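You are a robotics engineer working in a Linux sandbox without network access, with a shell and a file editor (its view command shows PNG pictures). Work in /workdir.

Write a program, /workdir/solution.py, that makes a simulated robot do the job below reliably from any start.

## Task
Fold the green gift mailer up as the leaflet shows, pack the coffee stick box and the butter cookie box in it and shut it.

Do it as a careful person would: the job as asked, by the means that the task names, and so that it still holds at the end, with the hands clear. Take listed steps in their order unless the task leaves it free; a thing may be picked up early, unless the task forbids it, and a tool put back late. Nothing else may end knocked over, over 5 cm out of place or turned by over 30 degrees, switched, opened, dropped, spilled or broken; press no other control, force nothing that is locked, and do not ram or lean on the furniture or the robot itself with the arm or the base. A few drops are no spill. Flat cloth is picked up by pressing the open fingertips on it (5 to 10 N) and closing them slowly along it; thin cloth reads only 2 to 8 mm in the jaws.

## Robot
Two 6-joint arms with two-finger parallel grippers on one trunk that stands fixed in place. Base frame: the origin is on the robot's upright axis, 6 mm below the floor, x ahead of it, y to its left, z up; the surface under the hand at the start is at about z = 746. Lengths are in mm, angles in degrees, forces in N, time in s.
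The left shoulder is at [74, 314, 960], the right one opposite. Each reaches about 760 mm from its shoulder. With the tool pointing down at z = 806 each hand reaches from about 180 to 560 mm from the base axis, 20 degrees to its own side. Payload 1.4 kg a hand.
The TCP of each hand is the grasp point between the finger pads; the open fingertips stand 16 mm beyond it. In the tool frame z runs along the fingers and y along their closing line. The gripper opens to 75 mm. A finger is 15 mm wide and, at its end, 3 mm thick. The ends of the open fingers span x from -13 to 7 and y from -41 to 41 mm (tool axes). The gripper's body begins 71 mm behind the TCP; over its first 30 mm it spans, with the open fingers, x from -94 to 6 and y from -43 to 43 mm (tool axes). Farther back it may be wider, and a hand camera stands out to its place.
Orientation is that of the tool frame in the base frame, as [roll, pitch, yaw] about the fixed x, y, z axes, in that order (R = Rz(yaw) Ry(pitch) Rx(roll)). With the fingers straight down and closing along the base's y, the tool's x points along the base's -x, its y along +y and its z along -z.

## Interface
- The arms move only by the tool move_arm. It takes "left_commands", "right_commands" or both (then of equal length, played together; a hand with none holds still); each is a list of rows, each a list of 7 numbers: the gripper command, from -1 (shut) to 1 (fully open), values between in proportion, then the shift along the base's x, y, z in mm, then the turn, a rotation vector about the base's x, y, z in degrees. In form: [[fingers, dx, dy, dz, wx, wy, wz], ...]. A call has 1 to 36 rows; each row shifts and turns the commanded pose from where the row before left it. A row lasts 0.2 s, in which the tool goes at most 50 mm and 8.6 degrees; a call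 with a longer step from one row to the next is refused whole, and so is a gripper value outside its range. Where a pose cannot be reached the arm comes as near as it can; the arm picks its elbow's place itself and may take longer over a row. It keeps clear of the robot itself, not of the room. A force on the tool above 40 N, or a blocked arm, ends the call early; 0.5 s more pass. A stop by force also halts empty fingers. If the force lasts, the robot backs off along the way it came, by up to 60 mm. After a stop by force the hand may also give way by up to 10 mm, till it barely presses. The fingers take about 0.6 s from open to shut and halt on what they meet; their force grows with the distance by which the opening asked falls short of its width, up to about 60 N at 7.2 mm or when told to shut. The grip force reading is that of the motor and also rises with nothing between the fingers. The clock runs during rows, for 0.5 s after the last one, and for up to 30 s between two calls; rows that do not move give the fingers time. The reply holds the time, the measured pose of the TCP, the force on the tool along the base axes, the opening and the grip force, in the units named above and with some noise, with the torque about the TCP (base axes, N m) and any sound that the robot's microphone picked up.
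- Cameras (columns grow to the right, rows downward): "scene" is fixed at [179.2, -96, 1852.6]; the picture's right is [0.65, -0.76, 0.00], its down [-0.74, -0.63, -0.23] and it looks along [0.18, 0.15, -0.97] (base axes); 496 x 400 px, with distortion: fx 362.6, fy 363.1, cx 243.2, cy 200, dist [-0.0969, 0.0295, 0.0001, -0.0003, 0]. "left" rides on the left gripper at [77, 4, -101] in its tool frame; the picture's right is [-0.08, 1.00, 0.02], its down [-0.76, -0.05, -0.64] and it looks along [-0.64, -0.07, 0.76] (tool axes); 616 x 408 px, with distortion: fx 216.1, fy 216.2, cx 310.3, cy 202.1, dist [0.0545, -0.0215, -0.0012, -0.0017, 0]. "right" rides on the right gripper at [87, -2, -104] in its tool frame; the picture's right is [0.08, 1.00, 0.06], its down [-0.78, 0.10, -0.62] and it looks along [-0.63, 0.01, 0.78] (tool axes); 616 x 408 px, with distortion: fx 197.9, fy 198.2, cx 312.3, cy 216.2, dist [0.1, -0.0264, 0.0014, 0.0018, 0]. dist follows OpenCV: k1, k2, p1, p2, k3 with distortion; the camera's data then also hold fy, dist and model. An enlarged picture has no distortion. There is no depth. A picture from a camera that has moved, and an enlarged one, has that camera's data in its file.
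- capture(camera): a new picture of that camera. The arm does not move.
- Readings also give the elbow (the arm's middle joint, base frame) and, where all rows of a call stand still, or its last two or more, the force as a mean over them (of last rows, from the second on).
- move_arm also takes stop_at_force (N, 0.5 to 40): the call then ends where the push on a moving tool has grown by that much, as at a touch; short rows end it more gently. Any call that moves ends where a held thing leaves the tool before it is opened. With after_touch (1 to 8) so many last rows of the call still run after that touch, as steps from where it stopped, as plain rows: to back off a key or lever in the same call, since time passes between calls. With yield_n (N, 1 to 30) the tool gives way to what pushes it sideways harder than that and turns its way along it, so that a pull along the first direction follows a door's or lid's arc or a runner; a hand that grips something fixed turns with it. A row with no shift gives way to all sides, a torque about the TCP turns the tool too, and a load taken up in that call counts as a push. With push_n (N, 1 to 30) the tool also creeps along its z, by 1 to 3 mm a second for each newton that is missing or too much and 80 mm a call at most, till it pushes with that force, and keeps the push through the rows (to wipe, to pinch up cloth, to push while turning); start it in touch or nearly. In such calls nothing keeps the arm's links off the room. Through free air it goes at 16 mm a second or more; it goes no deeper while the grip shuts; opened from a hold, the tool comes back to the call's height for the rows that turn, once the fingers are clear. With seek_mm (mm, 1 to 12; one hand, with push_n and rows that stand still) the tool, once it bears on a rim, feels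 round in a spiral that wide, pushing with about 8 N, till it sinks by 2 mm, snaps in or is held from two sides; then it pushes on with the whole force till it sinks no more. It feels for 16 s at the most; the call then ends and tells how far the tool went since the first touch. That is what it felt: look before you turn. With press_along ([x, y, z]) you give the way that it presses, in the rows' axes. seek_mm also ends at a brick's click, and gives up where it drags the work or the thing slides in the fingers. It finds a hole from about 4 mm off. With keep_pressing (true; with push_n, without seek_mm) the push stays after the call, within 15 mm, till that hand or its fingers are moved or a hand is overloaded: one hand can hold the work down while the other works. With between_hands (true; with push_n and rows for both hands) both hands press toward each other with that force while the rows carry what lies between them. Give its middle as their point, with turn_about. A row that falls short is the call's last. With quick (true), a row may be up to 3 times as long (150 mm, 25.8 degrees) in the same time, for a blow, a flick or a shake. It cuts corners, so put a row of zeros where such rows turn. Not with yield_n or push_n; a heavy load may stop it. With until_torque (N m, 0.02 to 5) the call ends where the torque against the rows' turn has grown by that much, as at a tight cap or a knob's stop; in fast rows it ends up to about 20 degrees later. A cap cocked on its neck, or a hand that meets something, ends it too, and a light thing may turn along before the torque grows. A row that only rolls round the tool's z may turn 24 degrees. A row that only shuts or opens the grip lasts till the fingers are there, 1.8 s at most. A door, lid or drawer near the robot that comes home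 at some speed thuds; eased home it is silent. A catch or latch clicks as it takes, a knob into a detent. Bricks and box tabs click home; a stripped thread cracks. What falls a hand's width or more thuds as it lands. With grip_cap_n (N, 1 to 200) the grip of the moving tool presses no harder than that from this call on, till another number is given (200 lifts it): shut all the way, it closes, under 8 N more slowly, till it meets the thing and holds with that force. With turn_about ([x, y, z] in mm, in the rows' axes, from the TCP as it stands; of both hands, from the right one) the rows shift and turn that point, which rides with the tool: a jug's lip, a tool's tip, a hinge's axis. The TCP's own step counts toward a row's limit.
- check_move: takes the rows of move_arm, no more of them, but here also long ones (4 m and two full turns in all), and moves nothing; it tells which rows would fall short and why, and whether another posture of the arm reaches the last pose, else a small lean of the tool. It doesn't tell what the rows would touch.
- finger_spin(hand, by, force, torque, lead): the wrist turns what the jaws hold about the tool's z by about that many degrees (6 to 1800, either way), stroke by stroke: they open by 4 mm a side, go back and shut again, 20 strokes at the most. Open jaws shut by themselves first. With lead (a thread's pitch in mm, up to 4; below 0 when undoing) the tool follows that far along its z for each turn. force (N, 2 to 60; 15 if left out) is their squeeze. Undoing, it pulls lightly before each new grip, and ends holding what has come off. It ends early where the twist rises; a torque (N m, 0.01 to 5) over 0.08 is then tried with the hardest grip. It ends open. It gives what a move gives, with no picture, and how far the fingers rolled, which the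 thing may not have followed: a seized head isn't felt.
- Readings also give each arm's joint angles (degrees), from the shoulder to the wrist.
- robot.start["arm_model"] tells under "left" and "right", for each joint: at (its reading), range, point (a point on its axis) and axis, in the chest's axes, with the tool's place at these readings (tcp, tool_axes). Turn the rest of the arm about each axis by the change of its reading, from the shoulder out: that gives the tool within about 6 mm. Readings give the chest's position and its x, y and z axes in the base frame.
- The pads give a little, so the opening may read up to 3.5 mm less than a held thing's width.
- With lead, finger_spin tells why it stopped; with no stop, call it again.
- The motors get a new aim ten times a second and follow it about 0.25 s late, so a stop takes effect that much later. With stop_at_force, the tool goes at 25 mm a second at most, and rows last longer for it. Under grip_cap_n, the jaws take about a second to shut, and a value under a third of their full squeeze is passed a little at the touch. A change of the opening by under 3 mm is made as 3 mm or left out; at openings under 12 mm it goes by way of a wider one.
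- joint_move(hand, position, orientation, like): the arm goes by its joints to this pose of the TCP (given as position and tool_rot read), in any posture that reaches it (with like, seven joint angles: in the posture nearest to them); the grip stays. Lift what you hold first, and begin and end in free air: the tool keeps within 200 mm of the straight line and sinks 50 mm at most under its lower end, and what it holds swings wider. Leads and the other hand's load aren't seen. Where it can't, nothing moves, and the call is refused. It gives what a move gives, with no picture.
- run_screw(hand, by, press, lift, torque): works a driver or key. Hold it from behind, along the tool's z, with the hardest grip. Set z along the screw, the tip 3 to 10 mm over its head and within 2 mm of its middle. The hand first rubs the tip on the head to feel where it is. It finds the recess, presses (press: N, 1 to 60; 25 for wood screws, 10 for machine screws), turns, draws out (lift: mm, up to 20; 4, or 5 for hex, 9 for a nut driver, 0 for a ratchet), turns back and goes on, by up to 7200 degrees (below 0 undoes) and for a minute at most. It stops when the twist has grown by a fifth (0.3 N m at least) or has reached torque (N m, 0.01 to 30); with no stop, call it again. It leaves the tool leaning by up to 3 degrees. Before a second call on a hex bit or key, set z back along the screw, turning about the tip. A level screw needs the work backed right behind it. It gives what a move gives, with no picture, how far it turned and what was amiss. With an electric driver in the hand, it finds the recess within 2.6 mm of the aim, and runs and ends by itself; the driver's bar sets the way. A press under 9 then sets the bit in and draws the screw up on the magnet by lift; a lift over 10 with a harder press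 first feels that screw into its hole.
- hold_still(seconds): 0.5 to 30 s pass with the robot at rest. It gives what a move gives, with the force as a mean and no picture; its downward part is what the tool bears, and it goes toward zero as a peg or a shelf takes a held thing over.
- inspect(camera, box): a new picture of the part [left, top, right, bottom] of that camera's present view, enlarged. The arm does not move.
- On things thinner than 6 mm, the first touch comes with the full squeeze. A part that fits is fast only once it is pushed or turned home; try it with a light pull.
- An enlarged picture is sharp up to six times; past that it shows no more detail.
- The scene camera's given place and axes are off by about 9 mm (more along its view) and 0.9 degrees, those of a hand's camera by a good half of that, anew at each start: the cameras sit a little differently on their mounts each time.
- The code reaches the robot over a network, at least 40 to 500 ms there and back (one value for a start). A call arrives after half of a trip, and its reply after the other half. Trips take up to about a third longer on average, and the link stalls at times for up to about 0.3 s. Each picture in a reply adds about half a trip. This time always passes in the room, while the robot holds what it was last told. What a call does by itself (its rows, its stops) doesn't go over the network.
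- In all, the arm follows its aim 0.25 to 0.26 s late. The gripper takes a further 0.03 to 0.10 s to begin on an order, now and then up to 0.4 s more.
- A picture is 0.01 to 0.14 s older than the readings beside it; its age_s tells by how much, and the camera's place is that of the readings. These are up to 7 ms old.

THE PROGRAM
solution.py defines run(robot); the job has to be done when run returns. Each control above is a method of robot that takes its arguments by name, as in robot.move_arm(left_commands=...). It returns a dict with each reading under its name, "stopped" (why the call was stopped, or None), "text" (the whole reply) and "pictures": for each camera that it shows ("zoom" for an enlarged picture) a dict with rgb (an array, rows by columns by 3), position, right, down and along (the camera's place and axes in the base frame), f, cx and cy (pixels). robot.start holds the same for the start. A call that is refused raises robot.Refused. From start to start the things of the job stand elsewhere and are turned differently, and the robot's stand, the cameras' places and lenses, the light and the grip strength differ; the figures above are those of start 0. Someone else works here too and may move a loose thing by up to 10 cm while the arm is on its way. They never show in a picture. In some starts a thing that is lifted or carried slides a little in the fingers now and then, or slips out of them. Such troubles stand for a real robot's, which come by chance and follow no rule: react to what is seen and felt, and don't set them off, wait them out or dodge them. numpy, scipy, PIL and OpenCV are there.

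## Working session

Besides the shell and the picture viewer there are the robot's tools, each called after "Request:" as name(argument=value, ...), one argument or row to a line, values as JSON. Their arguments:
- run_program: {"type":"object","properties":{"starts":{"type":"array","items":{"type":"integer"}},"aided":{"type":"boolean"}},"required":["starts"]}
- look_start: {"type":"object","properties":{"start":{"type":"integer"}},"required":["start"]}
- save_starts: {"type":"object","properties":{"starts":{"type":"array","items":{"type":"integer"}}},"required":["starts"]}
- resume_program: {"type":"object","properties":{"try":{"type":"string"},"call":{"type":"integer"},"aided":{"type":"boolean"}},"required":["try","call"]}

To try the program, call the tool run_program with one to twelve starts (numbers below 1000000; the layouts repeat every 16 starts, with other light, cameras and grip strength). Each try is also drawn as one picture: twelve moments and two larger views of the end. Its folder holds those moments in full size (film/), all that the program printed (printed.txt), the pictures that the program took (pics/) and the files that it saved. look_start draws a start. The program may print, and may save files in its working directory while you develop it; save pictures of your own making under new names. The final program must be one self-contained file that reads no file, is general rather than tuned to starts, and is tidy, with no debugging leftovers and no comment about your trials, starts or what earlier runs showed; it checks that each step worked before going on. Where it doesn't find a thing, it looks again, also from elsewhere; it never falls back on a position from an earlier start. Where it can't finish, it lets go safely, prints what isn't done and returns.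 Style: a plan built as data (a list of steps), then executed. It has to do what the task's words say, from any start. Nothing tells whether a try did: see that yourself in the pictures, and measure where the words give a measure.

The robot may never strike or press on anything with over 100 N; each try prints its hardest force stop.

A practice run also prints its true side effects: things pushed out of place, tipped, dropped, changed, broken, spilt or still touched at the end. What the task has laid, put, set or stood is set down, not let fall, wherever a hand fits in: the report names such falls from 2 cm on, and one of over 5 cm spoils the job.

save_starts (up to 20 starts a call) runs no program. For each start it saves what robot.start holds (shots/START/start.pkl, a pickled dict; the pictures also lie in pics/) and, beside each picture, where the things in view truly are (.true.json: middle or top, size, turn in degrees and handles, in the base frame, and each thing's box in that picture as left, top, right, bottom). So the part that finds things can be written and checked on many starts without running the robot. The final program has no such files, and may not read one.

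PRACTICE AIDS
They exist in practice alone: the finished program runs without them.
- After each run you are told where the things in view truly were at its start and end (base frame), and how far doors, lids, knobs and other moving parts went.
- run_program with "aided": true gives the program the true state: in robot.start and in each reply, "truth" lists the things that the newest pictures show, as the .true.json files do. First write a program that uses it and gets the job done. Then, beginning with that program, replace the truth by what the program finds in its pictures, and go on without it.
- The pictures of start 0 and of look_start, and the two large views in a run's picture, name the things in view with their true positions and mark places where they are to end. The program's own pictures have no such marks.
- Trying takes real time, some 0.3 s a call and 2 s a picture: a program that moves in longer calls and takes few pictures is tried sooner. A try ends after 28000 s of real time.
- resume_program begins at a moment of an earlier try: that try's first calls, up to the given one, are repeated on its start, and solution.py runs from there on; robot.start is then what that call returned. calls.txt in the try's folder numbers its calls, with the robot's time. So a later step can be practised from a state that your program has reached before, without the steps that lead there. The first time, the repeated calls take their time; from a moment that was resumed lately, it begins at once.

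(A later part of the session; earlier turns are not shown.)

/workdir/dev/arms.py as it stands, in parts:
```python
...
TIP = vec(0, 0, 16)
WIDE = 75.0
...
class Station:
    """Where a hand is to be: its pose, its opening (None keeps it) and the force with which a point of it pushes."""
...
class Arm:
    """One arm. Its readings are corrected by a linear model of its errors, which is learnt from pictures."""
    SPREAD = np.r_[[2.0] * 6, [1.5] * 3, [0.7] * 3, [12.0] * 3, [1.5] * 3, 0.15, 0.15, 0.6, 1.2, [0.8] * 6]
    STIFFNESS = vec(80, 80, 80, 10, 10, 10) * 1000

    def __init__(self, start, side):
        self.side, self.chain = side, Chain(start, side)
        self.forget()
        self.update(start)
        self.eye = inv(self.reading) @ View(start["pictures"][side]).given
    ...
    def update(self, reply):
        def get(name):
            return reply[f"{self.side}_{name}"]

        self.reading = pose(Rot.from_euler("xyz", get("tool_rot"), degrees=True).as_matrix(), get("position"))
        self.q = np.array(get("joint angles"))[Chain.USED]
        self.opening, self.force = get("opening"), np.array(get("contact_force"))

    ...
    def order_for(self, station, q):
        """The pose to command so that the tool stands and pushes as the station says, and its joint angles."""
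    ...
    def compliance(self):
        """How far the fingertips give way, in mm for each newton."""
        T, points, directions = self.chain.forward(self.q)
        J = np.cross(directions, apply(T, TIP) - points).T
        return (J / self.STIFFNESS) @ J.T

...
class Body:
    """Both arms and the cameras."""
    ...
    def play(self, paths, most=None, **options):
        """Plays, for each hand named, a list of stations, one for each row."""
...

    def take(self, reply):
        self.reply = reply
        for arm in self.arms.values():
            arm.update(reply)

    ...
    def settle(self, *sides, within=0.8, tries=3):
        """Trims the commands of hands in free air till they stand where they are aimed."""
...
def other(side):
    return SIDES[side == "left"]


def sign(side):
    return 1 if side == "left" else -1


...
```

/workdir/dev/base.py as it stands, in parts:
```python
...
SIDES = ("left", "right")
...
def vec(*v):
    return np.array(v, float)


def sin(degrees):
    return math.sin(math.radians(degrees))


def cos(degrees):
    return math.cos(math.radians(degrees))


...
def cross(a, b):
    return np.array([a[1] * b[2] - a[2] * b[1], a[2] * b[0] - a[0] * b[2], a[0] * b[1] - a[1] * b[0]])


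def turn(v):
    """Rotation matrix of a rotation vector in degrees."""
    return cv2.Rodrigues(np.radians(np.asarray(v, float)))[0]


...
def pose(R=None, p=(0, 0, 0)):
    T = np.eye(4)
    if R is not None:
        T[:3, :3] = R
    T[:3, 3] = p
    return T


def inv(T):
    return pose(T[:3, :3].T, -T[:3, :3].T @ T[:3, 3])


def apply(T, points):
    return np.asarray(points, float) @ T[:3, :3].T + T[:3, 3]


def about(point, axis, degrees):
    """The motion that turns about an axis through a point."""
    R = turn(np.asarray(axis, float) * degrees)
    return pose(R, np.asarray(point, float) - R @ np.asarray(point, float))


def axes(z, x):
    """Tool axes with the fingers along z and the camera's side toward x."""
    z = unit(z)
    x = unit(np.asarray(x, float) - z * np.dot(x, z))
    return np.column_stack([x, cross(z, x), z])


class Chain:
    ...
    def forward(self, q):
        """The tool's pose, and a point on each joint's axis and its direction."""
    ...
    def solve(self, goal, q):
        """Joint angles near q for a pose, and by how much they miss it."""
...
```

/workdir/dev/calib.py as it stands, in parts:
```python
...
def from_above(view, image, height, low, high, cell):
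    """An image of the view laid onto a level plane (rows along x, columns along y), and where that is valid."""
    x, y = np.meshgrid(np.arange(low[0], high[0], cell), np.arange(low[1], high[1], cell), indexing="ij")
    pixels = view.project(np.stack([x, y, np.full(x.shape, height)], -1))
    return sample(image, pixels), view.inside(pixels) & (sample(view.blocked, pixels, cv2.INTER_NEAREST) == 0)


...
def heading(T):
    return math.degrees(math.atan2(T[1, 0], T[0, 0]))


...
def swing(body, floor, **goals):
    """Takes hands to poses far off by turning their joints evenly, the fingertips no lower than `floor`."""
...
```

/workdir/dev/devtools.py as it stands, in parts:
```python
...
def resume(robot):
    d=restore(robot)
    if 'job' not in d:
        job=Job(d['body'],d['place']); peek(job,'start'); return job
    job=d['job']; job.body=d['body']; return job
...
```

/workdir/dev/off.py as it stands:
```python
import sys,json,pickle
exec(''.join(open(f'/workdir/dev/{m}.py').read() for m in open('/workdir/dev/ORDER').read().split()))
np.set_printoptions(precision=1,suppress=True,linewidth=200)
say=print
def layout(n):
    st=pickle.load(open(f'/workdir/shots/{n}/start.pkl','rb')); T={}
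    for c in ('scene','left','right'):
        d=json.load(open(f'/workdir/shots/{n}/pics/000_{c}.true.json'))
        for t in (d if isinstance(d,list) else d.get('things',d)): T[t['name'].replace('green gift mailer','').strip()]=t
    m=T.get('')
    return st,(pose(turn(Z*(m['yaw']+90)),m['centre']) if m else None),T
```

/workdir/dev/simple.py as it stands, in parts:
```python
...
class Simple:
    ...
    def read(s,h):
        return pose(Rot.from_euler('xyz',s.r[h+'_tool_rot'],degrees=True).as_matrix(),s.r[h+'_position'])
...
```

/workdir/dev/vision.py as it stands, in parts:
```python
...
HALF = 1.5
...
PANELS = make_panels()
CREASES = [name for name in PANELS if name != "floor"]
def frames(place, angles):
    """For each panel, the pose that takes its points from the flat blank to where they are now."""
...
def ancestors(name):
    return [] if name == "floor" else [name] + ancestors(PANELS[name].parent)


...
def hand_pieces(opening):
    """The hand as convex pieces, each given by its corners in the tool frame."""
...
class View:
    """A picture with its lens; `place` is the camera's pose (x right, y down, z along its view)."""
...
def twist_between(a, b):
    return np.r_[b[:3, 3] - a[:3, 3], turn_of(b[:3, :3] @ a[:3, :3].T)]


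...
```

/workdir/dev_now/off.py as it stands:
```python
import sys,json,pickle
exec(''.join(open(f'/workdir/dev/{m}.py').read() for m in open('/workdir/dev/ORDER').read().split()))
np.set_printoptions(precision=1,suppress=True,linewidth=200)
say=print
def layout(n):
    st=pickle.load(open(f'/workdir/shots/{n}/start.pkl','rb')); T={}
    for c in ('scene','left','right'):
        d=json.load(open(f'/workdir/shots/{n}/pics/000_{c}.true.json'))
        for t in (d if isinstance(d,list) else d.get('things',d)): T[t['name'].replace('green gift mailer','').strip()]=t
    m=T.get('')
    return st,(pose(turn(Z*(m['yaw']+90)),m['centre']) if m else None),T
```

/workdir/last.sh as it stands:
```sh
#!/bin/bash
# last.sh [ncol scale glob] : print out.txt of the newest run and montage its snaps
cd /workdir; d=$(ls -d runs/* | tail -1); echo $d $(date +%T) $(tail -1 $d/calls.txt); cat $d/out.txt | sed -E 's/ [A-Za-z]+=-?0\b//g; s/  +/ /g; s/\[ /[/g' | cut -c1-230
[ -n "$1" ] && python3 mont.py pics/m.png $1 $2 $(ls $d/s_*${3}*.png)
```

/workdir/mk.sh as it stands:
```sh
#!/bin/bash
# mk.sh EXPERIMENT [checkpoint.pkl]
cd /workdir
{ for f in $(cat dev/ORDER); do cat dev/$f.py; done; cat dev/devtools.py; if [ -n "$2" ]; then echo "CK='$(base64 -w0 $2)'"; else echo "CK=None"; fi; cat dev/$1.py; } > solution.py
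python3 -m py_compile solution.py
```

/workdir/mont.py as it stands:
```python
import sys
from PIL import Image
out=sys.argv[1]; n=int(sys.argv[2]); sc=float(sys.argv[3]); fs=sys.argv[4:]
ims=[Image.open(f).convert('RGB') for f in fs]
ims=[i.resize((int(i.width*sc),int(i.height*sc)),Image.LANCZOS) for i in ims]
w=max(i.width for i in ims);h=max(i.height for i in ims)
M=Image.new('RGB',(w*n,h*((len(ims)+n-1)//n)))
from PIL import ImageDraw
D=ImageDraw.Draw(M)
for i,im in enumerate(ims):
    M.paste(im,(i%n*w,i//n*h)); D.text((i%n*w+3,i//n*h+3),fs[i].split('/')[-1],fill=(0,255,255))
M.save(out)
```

Request:
resume_program(
  try="027_start15",
  call=150,
  aided=true,
)

```text
start 15: the program ran to its end; ended at 188 s after 8 calls; force stops 0; side effects: gift mailer is still touched; picture: runs/028_start15/film.png
truly, at the start (base frame, mm): green gift mailer middle [372.0, 36.0, 750.0], turned -97.0 degrees; coffee stick box middle [484.0, 309.0, 758.0], turned -63.0 degrees; green gift mailer inside top [376.0, 35.0, 752.0], turned -97.0 degrees; butter cookie box middle [377.0, -385.0, 758.0], turned -45.0 degrees; green gift mailer right wall top middle [353.0, -118.0, 750.0], turned to 0.0 degrees (shut 90.0, open 0.0); green gift mailer right outer wall middle [357.0, -83.0, 750.0], turned to -0.0 degrees (shut 90.0, open 0.0); green gift mailer right front ear middle [275.0, -62.0, 750.0], turned to -0.0 degrees (shut 90.0, open 0.0); green gift mailer right inner wall middle [349.0, -152.0, 750.0], turned to 0.0 degrees (shut 90.0, open 0.0); green gift mailer right back ear middle [442.0, -83.0, 750.0], turned to 0.0 degrees (shut 90.0, open 0.0); green gift mailer front wall middle [287.0, 46.0, 750.0], turned to 0.0 degrees (shut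 90.0, open 0.0); green gift mailer back wall middle [457.0, 25.0, 750.0], turned to -0.0 degrees (shut 90.0, open 0.0); green gift mailer right lid wing middle [528.0, -84.0, 750.0], turned to 0.0 degrees (shut 90.0, open 0.0); green gift mailer left front ear middle [302.0, 154.0, 750.0], turned to -0.0 degrees (shut 90.0, open 0.0); green gift mailer lid middle [540.0, 15.0, 750.0], turned to -0.0 degrees (shut 90.0, open 0.0); green gift mailer left outer wall middle [386.0, 155.0, 750.0], turned to -0.0 degrees (shut 90.0, open 0.0); green gift mailer left inner wall middle [395.0, 223.0, 750.0], turned to 0.0 degrees (shut 90.0, open 0.0)
truly, at the end (base frame, mm): green gift mailer middle [369.0, 28.0, 750.0], turned -96.0 degrees; coffee stick box middle [484.0, 309.0, 758.0], turned -63.0 degrees; green gift mailer inside top [373.0, 28.0, 752.0], turned -96.0 degrees; butter cookie box middle [377.0, -385.0, 758.0], turned -45.0 degrees; green gift mailer back wall middle [455.0, 19.0, 750.0], turned to -0.0 degrees (shut 90.0, open 0.0); green gift mailer left back ear middle [465.0, 127.0, 754.0], turned to 9.3 degrees (shut 90.0, open 0.0); green gift mailer left outer wall middle [382.0, 148.0, 750.0], turned to 0.0 degrees (shut 90.0, open 0.0); green gift mailer right front ear middle [275.0, -71.0, 757.0], turned to 0.0 degrees (shut 90.0, open 0.0); green gift mailer front wall middle [285.0, 37.0, 757.0], turned to 12.7 degrees (shut 90.0, open 0.0); green gift mailer left wall top middle [386.0, 182.0, 750.0], turned to -0.0 degrees (shut 90.0, open 0.0); green gift mailer right back ear middle [444.0, -60.0, 774.0], turned to 101.6 degrees (shut 90.0, open 0.0); green gift mailer left front ear middle [298.0, 145.0, 757.0], turned to 0.0 degrees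 (shut 90.0, open 0.0); green gift mailer lid middle [538.0, 10.0, 750.0], turned to 0.0 degrees (shut 90.0, open 0.0); green gift mailer left lid wing middle [549.0, 110.0, 750.0], turned to 0.0 degrees (shut 90.0, open 0.0); green gift mailer left inner wall middle [390.0, 216.0, 750.0], turned to -0.0 degrees (shut 90.0, open 0.0); green gift mailer right outer wall middle [356.0, -91.0, 750.0], turned to 0.0 degrees (shut 90.0, open 0.0)
truly, parts that move: green gift mailer right wall top turns from 90 (shut) to 0 (open) degrees: 0 at the start, 0 to 0 on the way, 0 at the end; green gift mailer right outer wall turns from 90 (shut) to 0 (open) degrees: -0 at the start, -0 to -0 on the way, 0 at the end; green gift mailer right front ear turns from 90 (shut) to 0 (open) degrees: -0 at the start, -0 to -0 on the way, 0 at the end; green gift mailer right inner wall turns from 90 (shut) to 0 (open) degrees: 0 at the start, 0 to 0 on the way, 0 at the end; green gift mailer right back ear turns from 90 (shut) to 0 (open) degrees: 0 at the start, 0 to 101.9 on the way, 101.6 at the end; green gift mailer front wall turns from 90 (shut) to 0 (open) degrees: 0 at the start, 0 to 12.7 on the way, 12.7 at the end; green gift mailer back wall turns from 90 (shut) to 0 (open) degrees: -0 at the start, -0 to -0 on the way, -0 at the end; green gift mailer right lid wing turns from 90 (shut) to 0 (open) degrees: 0 at the start, 0 to 0 on the way, 0 at the end
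```

```bash
cd /workdir && ./last.sh 4 0.5
```

```text
runs/028_start15 15:09:32 158 188.0 s move_arm
[8] NOTE None {'right hand out of reach, approached as far as the arm can': "row 3 (row 3: the arm would meet the robot's body; short by 24.0 mm and 2.0 degrees)"}
[8] Traceback (most recent call last):
 File "solution.py", line 988, in run
 try: main(Spy(robot))
 ~~~~^^^^^^^^^^^^
 File "solution.py", line 1029, in main
 job.reach('right',job.at((-130,-35,30),attitude(-Y,15,-X,15)),40)
 ~~~~~~~~~^^^^^^^^^^^^^^^^^^^^^^^^^^^^^^^^^^^^^^^^^^^^^^^^^^^^^^^^
 File "solution.py", line 837, in reach
 swing(self.body, level, **{side: raised(station.T, station.gap)})
 ~~~~~^^^^^^^^^^^^^^^^^^^^^^^^^^^^^^^^^^^^^^^^^^^^^^^^^^^^^^^^^^^^
 File "solution.py", line 735, in swing
 body.play({side: [Station(T, ways[side][4]) for T in path[1:]] for side, path in paths.items()})
 ~~~~~~~~~^^^^^^^^^^^^^^^^^^^^^^^^^^^^^^^^^^^^^^^^^^^^^^^^^^^^^^^^^^^^^^^^^^^^^^^^^^^^^^^^^^^^^^^
 File "solution.py", line 521, in play
 raise Trouble(f"a move ended early: {reply['stopped'] or short[0]}")
<run_path>.Trouble: a move ended early: right hand out of reach, approached as far as the arm can

[8] END real 42ls: cannot access 'runs/028_start15/s_**.png': No such file or directory
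Traceback (most recent call last):
  File "/workdir/mont.py", line 6, in <module>
    w=max(i.width for i in ims);h=max(i.height for i in ims)
ValueError: max() iterable argument is empty
```

```bash
cd /workdir && cat > /tmp/top.py <<'EOF'
exec(open('/workdir/dev/off.py').read())
ims=[]
for n in range(16):
    st,P,T=layout(n); v=View(st['pictures']['scene'])
    z=P[2,3]
    im,ok=from_above(v,v.rgb,z,(50,-600),(950,600),3.0)
    im=(255*(im/255)**0.75*ok[...,None]).astype('uint8')[::-1,::-1].copy()
    px=lambda p:(int((600-p[1])/3),int((950-p[0])/3))
    cv2.line(im,px((170,-600)),px((170,600)),(255,0,0),1)
    for p in((400,0),(74,314),(74,-314)): cv2.drawMarker(im,px(p),(255,255,0),cv2.MARKER_CROSS,10)
    cv2.putText(im,f"{n}: {P[0,3]:.0f},{P[1,3]:.0f} h{heading(P):.0f}",(3,14),0,0.5,(0,255,255),1)
    ims.append(im)
M=np.vstack([np.hstack(ims[i:i+4]) for i in range(0,16,4)])
cv2.imwrite('/workdir/pics/m.png',M[...,::-1])
EOF
python3 /tmp/top.py
```

```text
(no output)
```

View /workdir/pics/m.png

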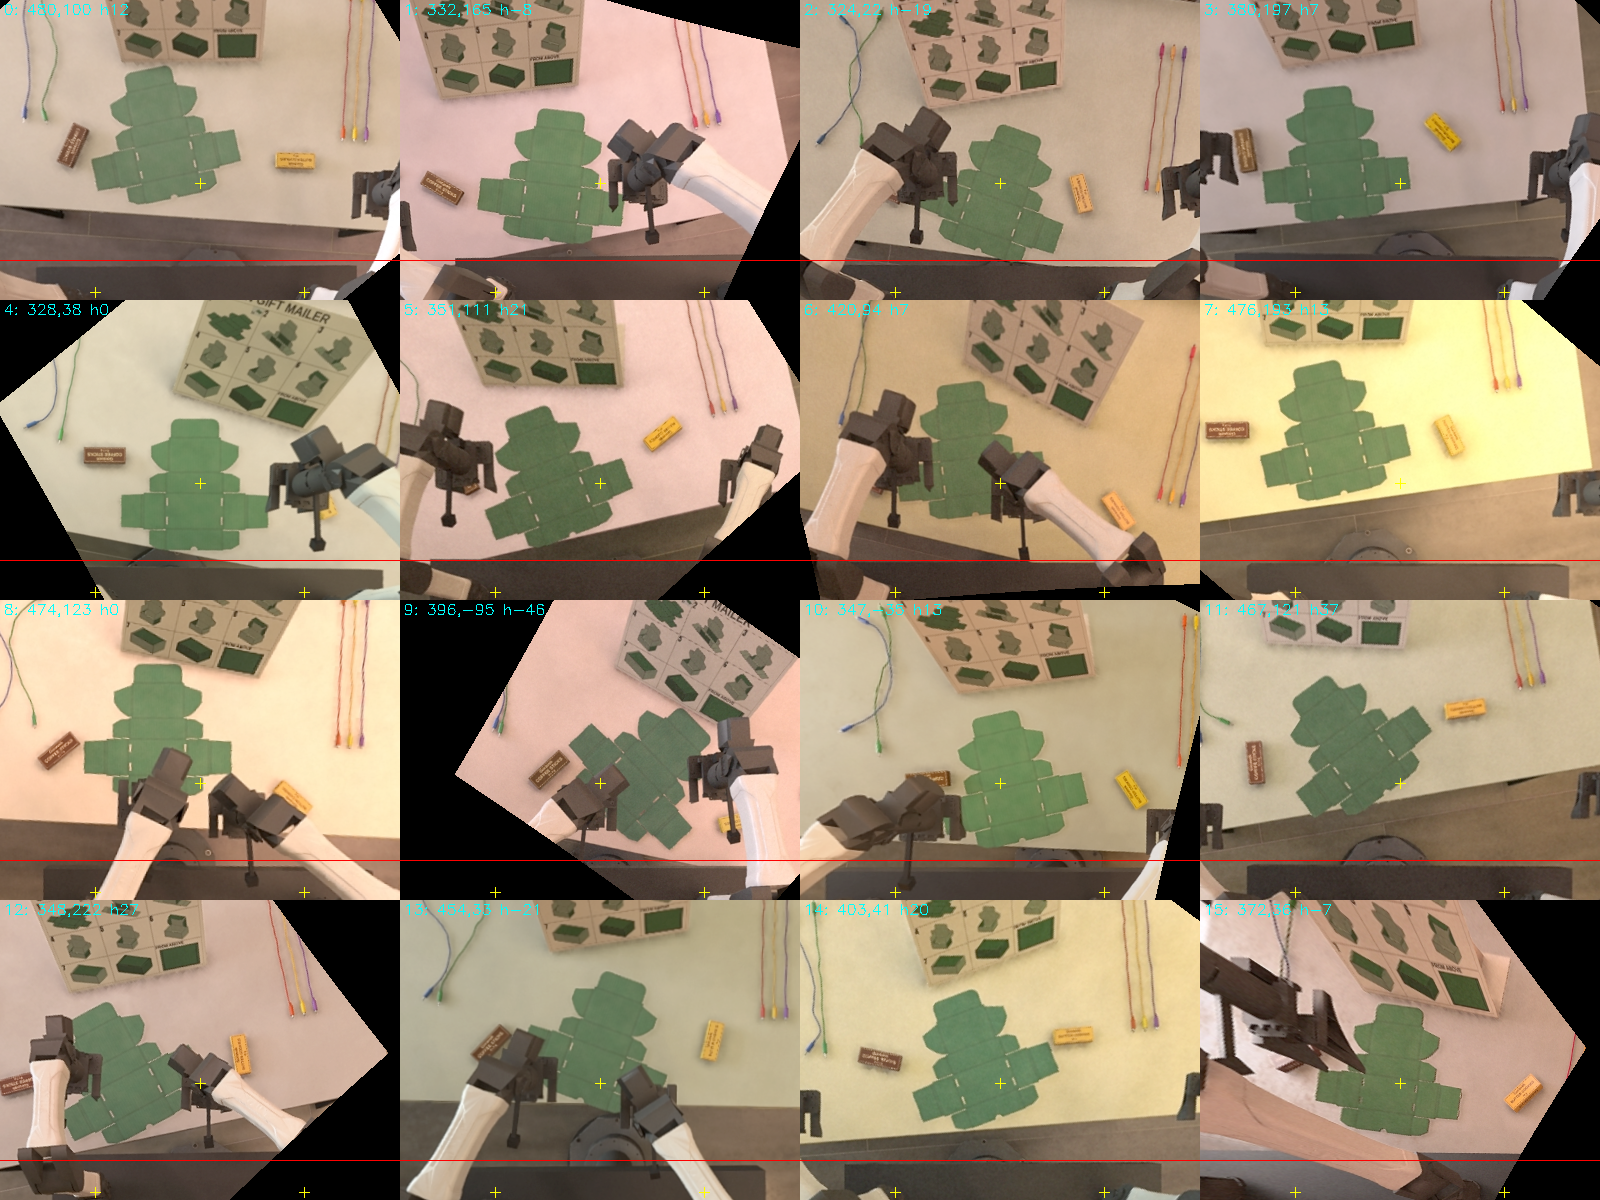

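```bash
cd /workdir
cat > dev/fold.py <<'EOF'


# ---------------------------------------------------------------- working on the mailer

CORNER = vec(6, 0, 16)
PRESS = 15.0


def bearing(degrees):
    return vec(cos(degrees), sin(degrees), 0)


def attitude(camera, lean=0.0, toward=X, tilt=0.0):
    """Tool axes: fingers down, the hand's top leaning toward its camera and then tilted toward another side."""
    return turn(cross(Z, toward) * tilt) @ turn(cross(Z, camera) * lean) @ axes(-Z, camera)


def finger(R, toward, gap, x=CORNER[0]):
    """The end of the finger that stands on the given side, in the tool frame."""
    return vec(x, np.sign(R[:, 1] @ toward) * (gap / 2 + 1.1), TIP[2])


class Hinge:
    """Polar places about a crease: `out` points along the panel at no angle, `up` the way that it folds."""

    def __init__(self, origin, out, up):
        self.origin, self.out, self.up = np.asarray(origin, float), out, up

    def along(self, angle):
        return cos(angle) * self.out + sin(angle) * self.up

    def ahead(self, angle):
        return self.along(angle + 90)

    def point(self, angle, radius, behind=HALF):
        return self.origin + radius * self.along(angle) - behind * self.ahead(angle)

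    def angle_of(self, point):
        return math.degrees(math.atan2((point - self.origin) @ self.up, (point - self.origin) @ self.out))


class Job:
    """The robot at the mailer. Places and forces are given in the mailer's frame."""

    def __init__(self, body, place):
        self.body, self.place, self.angles = body, place, dict.fromkeys(CREASES, 0.0)

    def at(self, point, R, gap=None, force=(0, 0, 0), tip=CORNER):
        T = self.place @ pose(R, np.asarray(point, float) - R @ tip)
        return Station(T, gap, self.place[:3, :3] @ np.asarray(force, float), tip)

    def tip(self, side, tip=CORNER):
        return apply(inv(self.place) @ self.body.arms[side].tool, tip)

    def move(self, side, stations, speed=20.0, **options):
        self.body.move(speed, **options, **{side: stations})

    def reach(self, side, station, height):
        """Takes a free hand over the given height to above a station, and then down to it."""
        arm, level = self.body.arms[side], self.place[2, 3] + height

        def raised(T, gap):
            return Station(pose(p=Z * max(0, level - apply(T, TIP)[2])) @ T, gap)

        if apply(arm.aim, TIP)[2] < level - 1:
            self.move(side, [raised(arm.aim, None)], 30)
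        arm.trim = np.zeros(6)
        swing(self.body, level, **{side: raised(station.T, station.gap)})
        self.move(side, [station], 25)
        self.body.settle(side)

    def aside(self, side, height=100):
        self.reach(side, self.at((-40, sign(side) * 230, 130), attitude(-X, 10, sign(side) * Y, 10)), height)

    def hold(self, side, point, R, height):
        """Presses the mailer onto the table."""
        point = vec(*point, HALF)
        self.reach(side, self.at(point + 6 * Z, R, 0), height)
        self.move(side, [self.at(point - 2 * Z, R), self.at(point - 2 * Z, R, force=-PRESS * Z)], 5)

    def let_go(self, side, gap=None, rise=30):
        T = self.body.arms[side].tool
        self.move(side, [Station(T)])
        self.move(side, [Station(T, gap), Station(pose(p=Z * rise) @ T)], 12)

    def follow(self, side, path, effort, most, speed=9.0):
        """Pushes along a path of (point, axes, opening, way of the force, tip) with the effort that keeps the hand on it."""
        arm = self.body.arms[side]
        for point, R, gap, way, tip in path:
            self.move(side, [self.at(point, R, gap, effort * way, tip)], speed)
            push = self.place[:3, :3] @ way
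            lag = (point - self.tip(side, tip)) @ way
            say('    follow', point, self.tip(side, tip) - point, 'effort', effort, inv(self.place)[:3, :3] @ arm.force, arm.opening)
            effort = float(np.clip(effort + 0.8 * lag / (push @ arm.compliance() @ push), 0, most))
        return effort

    def pry(self, side, hinge, length, rest, camera, lean, tilt, height):
        """Lifts a panel with one hand: one finger presses beside the crease, the other takes the cut edge along."""
        span = length * cos(rest) + HALF * sin(rest)
        gap = min(WIDE, span + 20)
        heel = hinge.origin + (span + 3.4 - gap) * hinge.out + HALF * Z

        def station(angle, rise, press=0.0, share=0.0, asked=gap, width=gap):
            R = attitude(camera, lean, -hinge.out, angle)
            tip = finger(R, -hinge.out, width)
            return Station(self.at(heel + rise * Z, R, tip=tip).T, asked, -press * Z, tip * vec(1, 1 - 2 * share, 1))

        self.reach(side, station(-2.5, 6), height)
        self.move(side, [station(-2.5, -1), station(-2.5, -1, PRESS, 0.25)], 4)
        self.move(side, [station(-2.5, -1, PRESS, 0.15, span - 6, gap - 5)] * 2, squeeze=10)
        self.body.wait(0.5)
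        self.body.play({side: [station(a, -1, PRESS, -0.1, span - 6, gap - 5 - a / 10) for a in np.linspace(1, tilt, 9)]}, 36)
        self.move(side, [station(tilt, -1, 5), station(tilt, 0), station(tilt - 10, 15)])

    def fold_over(self, side, hinge, length, rest, camera, lean, tilt, most, wait, height):
        """Gets the shut fingers behind a raised edge and folds its panel nearly flat, so that it springs back upright."""
        R = attitude(camera, lean, hinge.out, tilt)
        tip = finger(R, -hinge.out, 2.2)

        def place(angle, back=0.0):
            point = hinge.point(angle, length) + back * hinge.out - 15 * hinge.along(max(angle, 79.5 - tilt))
            return vec(*point[:2], max(point[2], 2))

        self.reach(side, self.at(place(rest, 9), R, 0, tip=tip), height)
        path = [(place(a), R, 0, hinge.ahead(max(a, 55)), tip) for a in np.linspace(rest, 165, 11)]
        self.follow(side, path, 0.3 * most, most)
        self.move(side, [self.at(place(170), R, force=-most * Z, tip=tip)])
        self.body.wait(wait)
        peek(self, 'over', (side,), update=False)
        self.move(side, [self.at(place(165), R, tip=tip)])
        self.move(side, [self.at(place(a), R, tip=tip) for a in (145, 125, 105, 85, 70)], 12)

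    def fold_front_ear(self, side):
        """Swings a front ear round with one finger and pinches it flat against the wall."""
        s = sign(side)
        R = attitude(s * Y, 30)
        wall = frames(np.eye(4), {"front": min(self.angles["front"], 92)})["front"]
        hinge = Hinge(apply(wall, (-54 - 25, s * 85, 0)), s * Y, wall[:3, 2])

        def station(angle, effort=0.0, away=0.0):
            point = hinge.point(angle, 33, 5 + 12 * sin(angle) + away)
            gap = max(0, (point - hinge.origin) @ hinge.up + 12)
            return self.at(point, R, gap, effort * hinge.ahead(angle), finger(R, X, gap, 0))

        self.reach(side, station(0, away=12), 80)
        self.move(side, [station(a, min(1.5, a / 40)) for a in range(0, 151, 15)], 12)
        say('   ear150', self.tip(side, TIP), apply(inv(self.place) @ self.body.arms[side].aim, TIP))
        peek(self, 'ear150', (side,), update=False)
        shut = hinge.point(180, 28, 3)
        self.move(side, [self.at(shut + hinge.up * gap / 3, R, gap, tip=TIP) for gap in (24, 16, 8, 0, 0)], 6, squeeze=15)
        self.body.wait(2)
        say('   pinched', self.body.arms[side].opening)
        peek(self, 'pinched', (side,), update=False)
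        self.move(side, [station(a) for a in (150, 125, 100, 75)], 10)

    def lift_back(self, side, first, last, goal):
        """Pinches a standing back ear and turns it about the back wall's crease, the hand leaning more and more."""
        s, rest = sign(side), self.angles["back"]
        last = min(last, first + goal - rest)
        first = last - min(goal - rest, last - first)
        ear = frames(np.eye(4), {"back": rest, f"{side} back ear": self.angles[f"{side} back ear"]})[f"{side} back ear"]
        point, tip = apply(ear, (54 + 28, s * (85 + 26), 0)), vec(-3, 0, 5)
        normal = ear[:3, 2]
        R = attitude(-X, first)
        R = turn(np.degrees(cross(R[:, 1] * np.sign(R[:, 1] @ normal), normal))) @ R

        def station(angle, press):
            T = about((54, 0, 0), -Y, angle)
            held = self.at(apply(T, point), T[:3, :3] @ R, 0, tip=tip).T
            return Station(held, 0, -press * Z, apply(inv(held) @ self.place, (45, s * 70, 0)))

        self.reach(side, self.at(point - 45 * R[:, 2], R, 30, tip=tip), 90)
        self.move(side, [self.at(point, R, 30, tip=tip)], 15)
        self.body.settle(side)
        self.move(side, [station(0, 0)] * 3, squeeze=60)
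        self.move(side, [station(0, 6)])
        self.body.play({side: [station(a, 6) for a in np.linspace(0, last - first, 12)]}, 36)
        return station, last - first

    def roll_side(self, side):
        """Curls a side flap up and over the ears with one finger, and pinches the double wall till its tabs are in."""
        s = sign(side)
        outer = Hinge((-15, s * 88, 0), s * Y, Z)

        def step(wall, curl, tilt, gap):
            whole = wall + curl
            crease = outer.point(wall, 63.2, 0) + 6.9 * outer.along(wall + curl / 2)
            point = crease + 60 * outer.along(whole) - 2.5 * outer.ahead(whole) - 17 * outer.along(max(whole, 79.5 - tilt))
            R = attitude(-X, 20, s * Y, tilt)
            return vec(*point[:2], max(point[2], 2)), R, gap, outer.ahead(max(whole, 45)), finger(R, -s * Y, gap)

        a = self.angles
        wall, curl = a[f"{side} outer"], a[f"{side} top"] + a[f"{side} inner"]
        point, R, _, _, tip = step(wall, curl, 30, 0)
        self.reach(side, self.at(point + 16 * s * Y, R, 0, tip=tip), 90)
        path = [step(wall + (88 - wall) * k, curl + (75 - curl) * k, 30, 0) for k in np.linspace(0, 1, 11)]
        path += [step(90, 90, 25, 66)]
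        effort = self.follow(side, path, 0.7, 5, 14)
        peek(self, 'level', (side, 'scene'), update=False)
        path = [step(90, curl, tilt, gap) for curl, tilt, gap in ((105, 15, 58), (120, 5, 49), (135, 0, 41), (150, 0, 32))]
        self.follow(side, [(p, R, gap, -Z, tip) for p, R, gap, _, tip in path], effort, 6)
        peek(self, 'down', (side, 'scene'), update=False)
        R = attitude(-X, 20)
        for gap in (24, 16, 8, 0):
            self.move(side, [self.at((-15, s * 90.6, 22), R, gap, tip=finger(R, s * Y, max(gap, 10)))] * 2, 6, squeeze=20)
            say(gap, self.body.arms[side].opening)
            peek(self, 'pinch', (side,), update=False)
        self.let_go(side, 30, 60)
EOF
python3 - <<'EOF'
s=open('/workdir/dev/arms.py').read()
s=s.replace('''    def take(self, reply):''','''    def wait(self, seconds):
        self.take(self.robot.hold_still(seconds=seconds))

    def take(self, reply):''')
open('/workdir/dev/arms.py','w').write(s)
EOF
cat > dev/steps.py <<'EOF'
FRONT=Hinge((-54,-40,0),-X,Z)
def s_front_pry(job):
    job.aside('left')
    for k in range(3):
        if job.angles['front']>20: break
        job.pry('right',FRONT,62.6,job.angles['front'],-Y,25,35,45); peek(job,'pried',set={'front':job.angles['front']+13})
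def s_front(job):
    job.aside('right')
    job.hold('left',(32,32),attitude(Y,40),40)
    job.fold_over('right',FRONT,62.6,job.angles['front'],-Y,35,10,9,1,60); job.let_go('right',rise=40)
    peek(job,'front',('scene','right'),set={'front':90})
def s_fear_r(job):
    job.fold_front_ear('right'); job.let_go('right',rise=60); peek(job,'fear',('scene','right'),set={'right front ear':100})
def s_fear_l(job):
    job.aside('right'); job.let_go('left'); job.aside('left')
    job.hold('right',(32,-32),attitude(-Y,35),80)
    job.fold_front_ear('left'); job.let_go('left',rise=60); peek(job,'fear',('scene','left'),set={'left front ear':100})
    job.aside('left'); job.let_go('right'); job.aside('right')
def s_bear(job,side):
    s=sign(side); n=f'{side} back ear'; ear=Hinge((76,s*85,0),s*Y,Z)
    for k in range(3):
        if job.angles[n]>12: break
        job.pry(side,ear,49.3,job.angles[n],-X,15,42,80); peek(job,'pried',(side,'scene'),set={n:20})
    job.aside(side)
    job.hold(other(side),(42,-30*s),attitude(-s*Y,35),80)
    job.fold_over(side,ear,49.3,job.angles[n],-X,12,20,5,3,80)
    job.let_go(side,rise=50); job.aside(side); job.let_go(other(side),rise=50); job.aside(other(side))
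    peek(job,'bear',(side,'scene'),set={n:100})
def s_back(job,side):
    station,by=job.lift_back(side,-5,45,92)
    peek(job,'lifted',update=False)
    job.body.play({side:[station(a,6) for a in np.linspace(by,0.45*by,6)]},36)
    job.let_go(side,30,50); peek(job,'back',set={'back':job.angles['back']*.56+19})
def s_side_pry(job,side):
    s=sign(side)
    job.pry(side,Hinge((0,s*151.2,0),s*Y,Z),67,0,-X,20,45,80); peek(job,'pried',(side,'scene'),set={f'{side} top':9,f'{side} inner':9})
    job.aside(side)
EOF
sed -i 's/def peek(job,tag,cams=(.scene.,),half=200,at=(20,0,30),update=True):/def peek(job,tag,cams=("scene",),half=200,at=(20,0,30),update=True,set=None):/' dev/devtools.py
cat > dev/dry.py <<'EOF'
# offline run of manoeuvres with perfect arms; prints the least clearances of each
exec(open('/workdir/dev/off.py').read())
from scipy.spatial import ConvexHull, cKDTree
def surf(P,d=9):
    H=ConvexHull(P,qhull_options='QJ'); out=[]
    for a,b,c in P[H.simplices]:
        n=int(max(np.linalg.norm(a-b),np.linalg.norm(a-c),np.linalg.norm(c-b))/d)+1
        out+=[a+(b-a)*i/n+(c-a)*j/n for i in range(n+1) for j in range(n+1-i)]
    out=np.array(out); _,i=np.unique(np.round(out/4),axis=0,return_index=True); return np.vstack([P,out[i]])
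def blk(xs,ys,zs): return np.array([(x,y,z) for x in xs for y in ys for z in zs],float)
_C={}
def cloud(g):
    g=int(round(g/3)*3)
    if g not in _C:
        hp=hand_pieces(g); cyl=np.array([(-44+30*cos(a),30*sin(a),z) for a in range(0,360,30) for z in(-86,-265)])
        parts=[('rail',hp[0]),('motor',cyl),('cam',blk((72,99),(-14,14),(-120,-90))),('stalk',blk((-15,85),(-6,6),(-124,-112)))]+[('fing',p) for p in hp[2:]]
        S=[surf(p) for _,p in parts]; _C[g]=(np.vstack(S),np.concatenate([[n]*len(s) for (n,_),s in zip(parts,S)]))
    return _C[g]
MIN={}
def low(k,v,info=''):
    if k not in MIN or v<MIN[k][0]: MIN[k]=(v,info)
def panel_dist(P,name,T):
    p=apply(inv(T),P); pn=PANELS[name]
    return np.hypot(np.maximum((p@pn.outward.T-pn.limit).max(1),0),np.maximum(np.abs(p[:,2])-1.5,0))
import inspect as _i
def caller():
    return '/'.join([f.function for f in _i.stack(0)[2:7] if f.function not in('move','play','swing','dry','<module>','<lambda>')][:2])
def fake_play(self,paths,most=None,**o):
    who=caller()
    for k in range(max(map(len,paths.values()))):
        for side,path in paths.items():
            a=self.arms[side]; a.station=path[min(k,len(path)-1)]
            a.sent,a.q=a.order_for(a.station,a.q); a.reading=a.chain.forward(a.q)[0]; a.opening=a.station.gap
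            miss=np.linalg.norm(twist_between(a.reading,a.aim)); tag=f'{side[0]}:{who}'
            qs=a.chain.solve(a.sent,a.q)[0]; m=np.minimum(np.minimum(a.q,qs)-a.chain.low,a.chain.high-np.maximum(a.q,qs))
            low('joint',m.min()-miss,f'{tag} j{m.argmin()}'); low('elbow',a.q[2],tag)
            P,N=cloud(a.opening); W=apply(a.reading,P); C=apply(a.sent,P)
            for Q in (W,C): low('base',np.maximum(Q[:,0]-170,Q[:,2]-860).min(),tag)
            b=self.arms[other(side)]; Pb=cloud(b.opening)[0]
            if np.linalg.norm(a.reading[:3,3]-b.reading[:3,3])<400:
                low('hands',cKDTree(apply(b.reading,Pb)).query(W)[0].min(),tag); low('cmd',cKDTree(apply(b.sent,Pb)).query(C)[0].min(),tag)
            up=P[:,2]<-12; i=W[up,2].argmin(); low('table',W[up,2][i]-JOB.place[2,3],f'{tag} {N[up][i]}')
            F=frames(JOB.place,JOB.angles)
            for n in CREASES:
                if any(JOB.angles.get(x,0)>3 for x in ancestors(n)):
                    moving=any(x in SKIP for x in ancestors(n))
                    if moving and not who.startswith('reach'): continue
                    d=panel_dist(W,n,F[n]); low('own' if moving else 'card',d.min(),f'{tag} {N[d.argmin()]}-{n}')
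Body.play=fake_play; Body.wait=lambda s,t:None
def say(*a): pass
def peek(job,*a,set=None,**k): job.angles.update(set or {})
def keep(*a): pass
def start(x,y=0,h=0,z=745,angles={}):
    global JOB
    class R: start=layout(0)[0]
    JOB=Job(Body(R),pose(turn(Z*h),(x,y,z))); JOB.angles.update(angles); return JOB
LIM=dict(joint=4,elbow=35,base=8,hands=15,cmd=15,table=10,card=8,own=3)
SKIP=()
def dry(name,f,skip=(),all=False):
    global SKIP
    SKIP=skip; MIN.clear(); f()
    print(f'{JOB.place[0,3]:.0f} {name}:','; '.join(f'{k} {v:.0f} ({i})' for k,(v,i) in MIN.items() if all or v<LIM[k]))
EOF
cat > /tmp/d1.py <<'EOF'
exec(open('/workdir/dev/dry.py').read()); exec(open('/workdir/dev/steps.py').read())
for x in (340,425):
    j=start(x)
    dry('front pry',lambda:s_front_pry(j),['front'])
    dry('front',lambda:s_front(j),['front'])
    dry('fear r',lambda:s_fear_r(j),['front'])
    dry('fear l',lambda:s_fear_l(j),['front'])
    for s in SIDES: dry('bear '+s,lambda:s_bear(j,s),[s+' back ear'])
    for s in SIDES[:1]: dry('side pry '+s,lambda:s_side_pry(j,s),[s+' top'])
    for k in range(2): dry('back',lambda:s_back(j,'right'),['back'])
    dry('hold back',lambda:j.lift_back('right',-10,50,90),['back']); j.angles['back']=90
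    dry('roll',lambda:j.roll_side('left'),['left outer','left front ear'])
print(j.body.arms['left'].chain.low,j.body.arms['left'].chain.high)
EOF
time python3 /tmp/d1.py
```

```text
340 front pry: base -7 (r:pry/s_front_pry)
340 front: base -5 (r:reach/fold_over); hands 6 (r:fold_over/s_front)
340 fear r: 
340 fear l: hands 13 (l:fold_front_ear/s_fear_l)
340 bear left: 
340 bear right: card 8 (l:hold/s_bear fing-left back ear)
340 side pry left: base 7 (l:pry/s_side_pry); card 0 (l:pry/s_side_pry rail-left front ear)
340 back: joint 1 (r:reach/lift_back j3); card 4 (r:s_back cam-front)
340 back: 
340 hold back: joint -4 (r:reach/lift_back j3); card 0 (r:lift_back fing-right front ear)
340 roll: card 0 (l:follow/roll_side fing-tuck)
425 front pry: 
425 front: hands 6 (r:fold_over/s_front)
425 fear r: 
425 fear l: hands 13 (l:fold_front_ear/s_fear_l)
425 bear left: joint -7 (l:pry/s_bear j3); elbow 22 (l:pry/s_bear); card 0 (l:pry/s_bear cam-front)
425 bear right: joint -7 (r:pry/s_bear j3); elbow 22 (r:pry/s_bear); card 0 (r:pry/s_bear cam-front)
425 side pry left: card 0 (l:pry/s_side_pry rail-left front ear)
425 back: joint -250 (r:lift_back/s_back j1); elbow 3 (r:lift_back/s_back); table -178 (r:let_go/s_back fing); card 0 (r:lift_back/s_back motor-left front ear)
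425 back: joint -325 (r:reach/lift_back j1); elbow 3 (r:reach/lift_back); table -180 (r:reach/lift_back fing); card 0 (r:lift_back/s_back motor-left front ear); own 0 (r:reach/lift_back motor-back)
425 hold back: joint -324 (r:reach/lift_back j1); elbow 3 (r:reach/lift_back); table -180 (r:reach/lift_back fing); card 0 (r:lift_back motor-left front ear); own 0 (r:reach/lift_back motor-back)
425 roll: card 0 (l:follow/roll_side fing-tuck); hands 1 (l:follow/roll_side); cmd 1 (l:roll_side)
[-147.  -87.    3.  -87.    3. -117.] [172. 117. 174.  87. 177. 117.]
real	0m30.406s
user	0m30.439s
sys	0m0.080s
```

```bash
cd /workdir && sed -i 's/Hinge((-54,-40,0)/Hinge((-54,-46,0)/; s/(32,32),attitude(Y,40)/(32,36),attitude(Y,40)/; s/(32,-32),attitude(-Y,35)/(32,-36),attitude(-Y,40)/' dev/steps.py && sed -i 's/R = attitude(-X, 20, s \* Y, tilt)/R = attitude(-X, 28, s * Y, tilt)/; s/R = attitude(-X, 20)$/R = attitude(-X, 28)/' dev/fold.py && cat > dev/e8.py <<'EOF'
def main(robot):
    job=resume(robot); job.angles={**dict.fromkeys(CREASES,0.),**job.angles}
    s_side_pry(job,'left'); s_side_pry(job,'right')
    s_front_pry(job); s_front(job); keep(job,'front')
    s_fear_r(job); s_fear_l(job); keep(job,'fears')
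    s_bear(job,'left'); keep(job,'ears')
EOF
sed -i 's#cat dev/devtools.py;#cat dev/devtools.py dev/steps.py;#' mk.sh
./mk.sh e8 runs/027_start15/ck_pried.pkl
```

```text
(no output)
```

Request:
resume_program(
  try="027_start15",
  call=150,
  aided=true,
)

```text
start 15: the program ran to its end; ended at 329 s after 131 calls; force stops 1, the hardest at 61 N; side effects: gift mailer left front ear is still touched; picture: runs/029_start15/film.png
truly, at the start (base frame, mm): green gift mailer middle [372.0, 36.0, 750.0], turned -97.0 degrees; coffee stick box middle [484.0, 309.0, 758.0], turned -63.0 degrees; green gift mailer inside top [376.0, 35.0, 752.0], turned -97.0 degrees; butter cookie box middle [377.0, -385.0, 758.0], turned -45.0 degrees; green gift mailer right wall top middle [353.0, -118.0, 750.0], turned to 0.0 degrees (shut 90.0, open 0.0); green gift mailer right outer wall middle [357.0, -83.0, 750.0], turned to -0.0 degrees (shut 90.0, open 0.0); green gift mailer right front ear middle [275.0, -62.0, 750.0], turned to -0.0 degrees (shut 90.0, open 0.0); green gift mailer right inner wall middle [349.0, -152.0, 750.0], turned to 0.0 degrees (shut 90.0, open 0.0); green gift mailer right back ear middle [442.0, -83.0, 750.0], turned to 0.0 degrees (shut 90.0, open 0.0); green gift mailer front wall middle [287.0, 46.0, 750.0], turned to 0.0 degrees (shut 90.0, open 0.0); green gift mailer back wall middle [457.0, 25.0, 750.0], turned to -0.0 degrees (shut 90.0, open 0.0); green gift mailer right lid wing middle [528.0, -84.0, 750.0], turned to 0.0 degrees (shut 90.0, open 0.0); green gift mailer left front ear middle [302.0, 154.0, 750.0], turned to -0.0 degrees (shut 90.0, open 0.0); green gift mailer lid middle [540.0,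 15.0, 750.0], turned to -0.0 degrees (shut 90.0, open 0.0); green gift mailer left outer wall middle [386.0, 155.0, 750.0], turned to -0.0 degrees (shut 90.0, open 0.0); green gift mailer left inner wall middle [395.0, 223.0, 750.0], turned to 0.0 degrees (shut 90.0, open 0.0)
truly, at the end (base frame, mm): green gift mailer middle [391.0, 20.0, 750.0], turned -84.0 degrees; coffee stick box middle [484.0, 309.0, 758.0], turned -63.0 degrees; green gift mailer inside top [395.0, 21.0, 752.0], turned -84.0 degrees; butter cookie box middle [377.0, -385.0, 758.0], turned -45.0 degrees; green gift mailer left front ear middle [296.0, 120.0, 752.0], turned to -0.3 degrees (shut 90.0, open 0.0); green gift mailer right back ear middle [483.0, -51.0, 774.0], turned to 101.5 degrees (shut 90.0, open 0.0); green gift mailer back wall middle [476.0, 29.0, 751.0], turned to -0.2 degrees (shut 90.0, open 0.0); green gift mailer left outer wall middle [378.0, 140.0, 750.0], turned to 0.0 degrees (shut 90.0, open 0.0); green gift mailer left wall top middle [375.0, 175.0, 750.0], turned to 0.3 degrees (shut 90.0, open 0.0); green gift mailer right outer wall middle [403.0, -99.0, 750.0], turned to 0.0 degrees (shut 90.0, open 0.0); green gift mailer left inner wall middle [371.0, 208.0, 758.0], turned to 13.5 degrees (shut 90.0, open 0.0); green gift mailer right wall top middle [406.0, -134.0, 750.0], turned to 0.2 degrees (shut 90.0, open 0.0); green gift mailer front wall middle [306.0, 12.0, 752.0], turned to 3.4 degrees (shut 90.0, open 0.0); green gift mailer right front ear middle [318.0, -96.0, 752.0], turned to 0.0 degrees (shut 90.0, open 0.0); green gift mailer lid middle [559.0, 38.0, 750.0], turned to 0.0 degrees (shut 90.0, open 0.0); green gift mailer right lid wing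 middle [570.0, -62.0, 750.0], turned to 0.0 degrees (shut 90.0, open 0.0)
truly, parts that move: green gift mailer right wall top turns from 90 (shut) to 0 (open) degrees: 0 at the start, 0 to 10.2 on the way, 0.2 at the end; green gift mailer right outer wall turns from 90 (shut) to 0 (open) degrees: -0 at the start, -0.1 to -0 on the way, 0 at the end; green gift mailer right front ear turns from 90 (shut) to 0 (open) degrees: -0 at the start, -0.6 to -0 on the way, 0 at the end; green gift mailer right inner wall turns from 90 (shut) to 0 (open) degrees: 0 at the start, 0 to 39.5 on the way, 14.1 at the end; green gift mailer right back ear turns from 90 (shut) to 0 (open) degrees: 0 at the start, 0 to 101.6 on the way, 101.5 at the end; green gift mailer front wall turns from 90 (shut) to 0 (open) degrees: 0 at the start, 0 to 50.9 on the way, 3.4 at the end; green gift mailer back wall turns from 90 (shut) to 0 (open) degrees: -0 at the start, -0.2 to -0 on the way, -0.2 at the end; green gift mailer right lid wing turns from 90 (shut) to 0 (open) degrees: 0 at the start, 0 to 0 on the way, 0 at the end
```

```bash
cd /workdir && ./last.sh 5 0.45
```

```text
runs/029_start15 15:17:08 281 328.9 s move_arm
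[15] SNAP pried [369.0, 28.0, 750.0] -96.0 0 front=13 Lbe=9 Linner=14
[34] SNAP pried [368.0, 27.0, 750.0] -96.0 0 front=13 Linner=14 Rbe=102 Rinner=14
[54] SNAP pried [369.0, 26.0, 750.0] -95.0 0 front=21 Lbe=9 Linner=14 Rbe=102 Rinner=14
[69] follow [-107.8 -46. 6.7] [-3.4 0.7 1.1] effort 2.7 [-2.9 -1.2 0.4] 0.0
[70] follow [-100.8 -46. 20.7] [-5.9 0.9 -1.3] effort 2.94 [-2. 1.6 -0.5] 0.0
[71] follow [-90.5 -46. 32.6] [-4.3 -3.5 -3.3] effort 3.54 [-5.1 -1.2 -1.4] 0.0
[72] follow [-77.5 -46. 41.6] [-3.3 -8.9 -6.2] effort 4.13 [-5.5 -2. -2. ] 0.0
[73] follow [-65. -46. 46.3] [4.8 -0.4 1.7] effort 4.71 [-2.8 -1.5 -0.1] 0.0
[74] follow [-53.1 -46. 47.6] [25.3 3.9 11.3] effort 4.18 [-2.1 -2.1 -0.1] 0.0
[75] follow [-41.3 -46. 45.9] [5.1 -0.8 1.2] effort 1.02 [0.2 2.3 -1.3] 0.0
[76] follow [-30.3 -46. 41.3] [-0.1 -1. -1.1] effort 0.31 [-0.9 -0.9 2.4] 0.0
[77] follow [-20.7 -46. 34.1] [-2.2 -3.2 -2.3] effort 0.2 [-1. -1.1 0.2] 0.0
[78] follow [-13.3 -46. 24.7] [-2.5 -2.5 -1.8] effort 0.16 [-2.2 -1.6 1.7] 0.0
[79] follow [-8.4 -46. 13.8] [-2.9 -2.4 -2.1] effort 0.03 [-0. 0.3 1.6] 0.0
[82] SNAP over [390.0, 21.0, 750.0] -84.0 0 front=21 Lbe=10 Linner=14 Rbe=102
[88] SNAP front [390.0, 21.0, 750.0] -84.0 0 front=21 Lbe=10 Linner=14 Rbe=102
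[88] CHECKPOINT front call 88 time 276.1 real 93
[99] ear150 [-93. -63.1 17.6] [-88.1 -61.9 33.3]
[100] SNAP ear150 [391.0, 21.0, 750.0] -84.0 0 front=9 Lbe=10 Linner=14 Rfe=-1 Rbe=102
[105] pinched 0.0
[106] SNAP pinched [391.0, 21.0, 750.0] -84.0 0 Lbe=10 Linner=14 Rbe=102 Rinner=14
[111] SNAP fear [390.0, 21.0, 750.0] -84.0 0 front=8 Lbe=10 Linner=14 Rbe=102 Rinner=14
[131] NOTE stopped in row 4 (left hand): the force on the tool passed its limit at 61 N (the readings are from after the stop); the commanded pose is now the measured one {'stops so far': '1, the hardest at 61 N', 'stopped in row 
[131] Traceback (most recent call last):
 File "solution.py", line 1040, in run
 try: main(Spy(robot))
 ~~~~^^^^^^^^^^^^
 File "solution.py", line 1117, in main
 s_fear_r(job); s_fear_l(job); keep(job,'fears')
 ~~~~~~~~^^^^^
 File "solution.py", line 1091, in s_fear_l
 job.fold_front_ear('left'); job.let_go('left',rise=60); peek(job,'fear',('scene','left'),set={'left front ear':100})
 ~~~~~~~~~~~~~~~~~~^^^^^^^^
 File "solution.py", line 911, in fold_front_ear
 self.reach(side, station(0, away=12), 80)
 ~~~~~~~~~~^^^^^^^^^^^^^^^^^^^^^^^^^^^^^^^
 File "solution.py", line 835, in reach
 self.move(side, [station], 25)
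 ~~~~~~~~~^^^^^^^^^^^^^^^^^^^^^
 File "solution.py", line 822, in move
 self.body.move(speed, **options, **{side: stations})
 ~~~~~~~~~~~~~~^^^^^^^^^^^^^^^^^^^^^^^^^^^^^^^^^^^^^^
 File "solution.py", line 540, in move
 self.play({side: path[1:] for side, path in paths.items()}, **({"grip_cap_n": squeeze} if squeeze else {}))
 ~~~~~~~~~^^^^^^^^^^^^^^^^^^^^^^^^^^^^^^^^^^^^^^^^^^^^^^^^^^^^^^^^^^^^^^^^^^^^^^^^^^^^^^^^^^^^^^^^^^^^^^^^^^
 File "solution.py", line 521, in play
 raise Trouble(f"a move ended early: {reply['stopped'] or short[0]}")
<run_path>.Trouble: a move ended early: stopped in row 4 (left hand): the force on the tool passed its limit at 61 N (the readings are from after the stop); the commanded pose is now the measured one

[131] END real 149
```

```bash
cd /workdir && python3 mont.py pics/m.png 3 0.75 runs/029_start15/s_008*.png; ls runs/029_start15/film
```

```text
00_178s.png
01_187s.png
02_200s.png
03_210s.png
04_224s.png
05_236s.png
06_249s.png
07_263s.png
08_278s.png
09_294s.png
10_313s.png
11_329s.png
```

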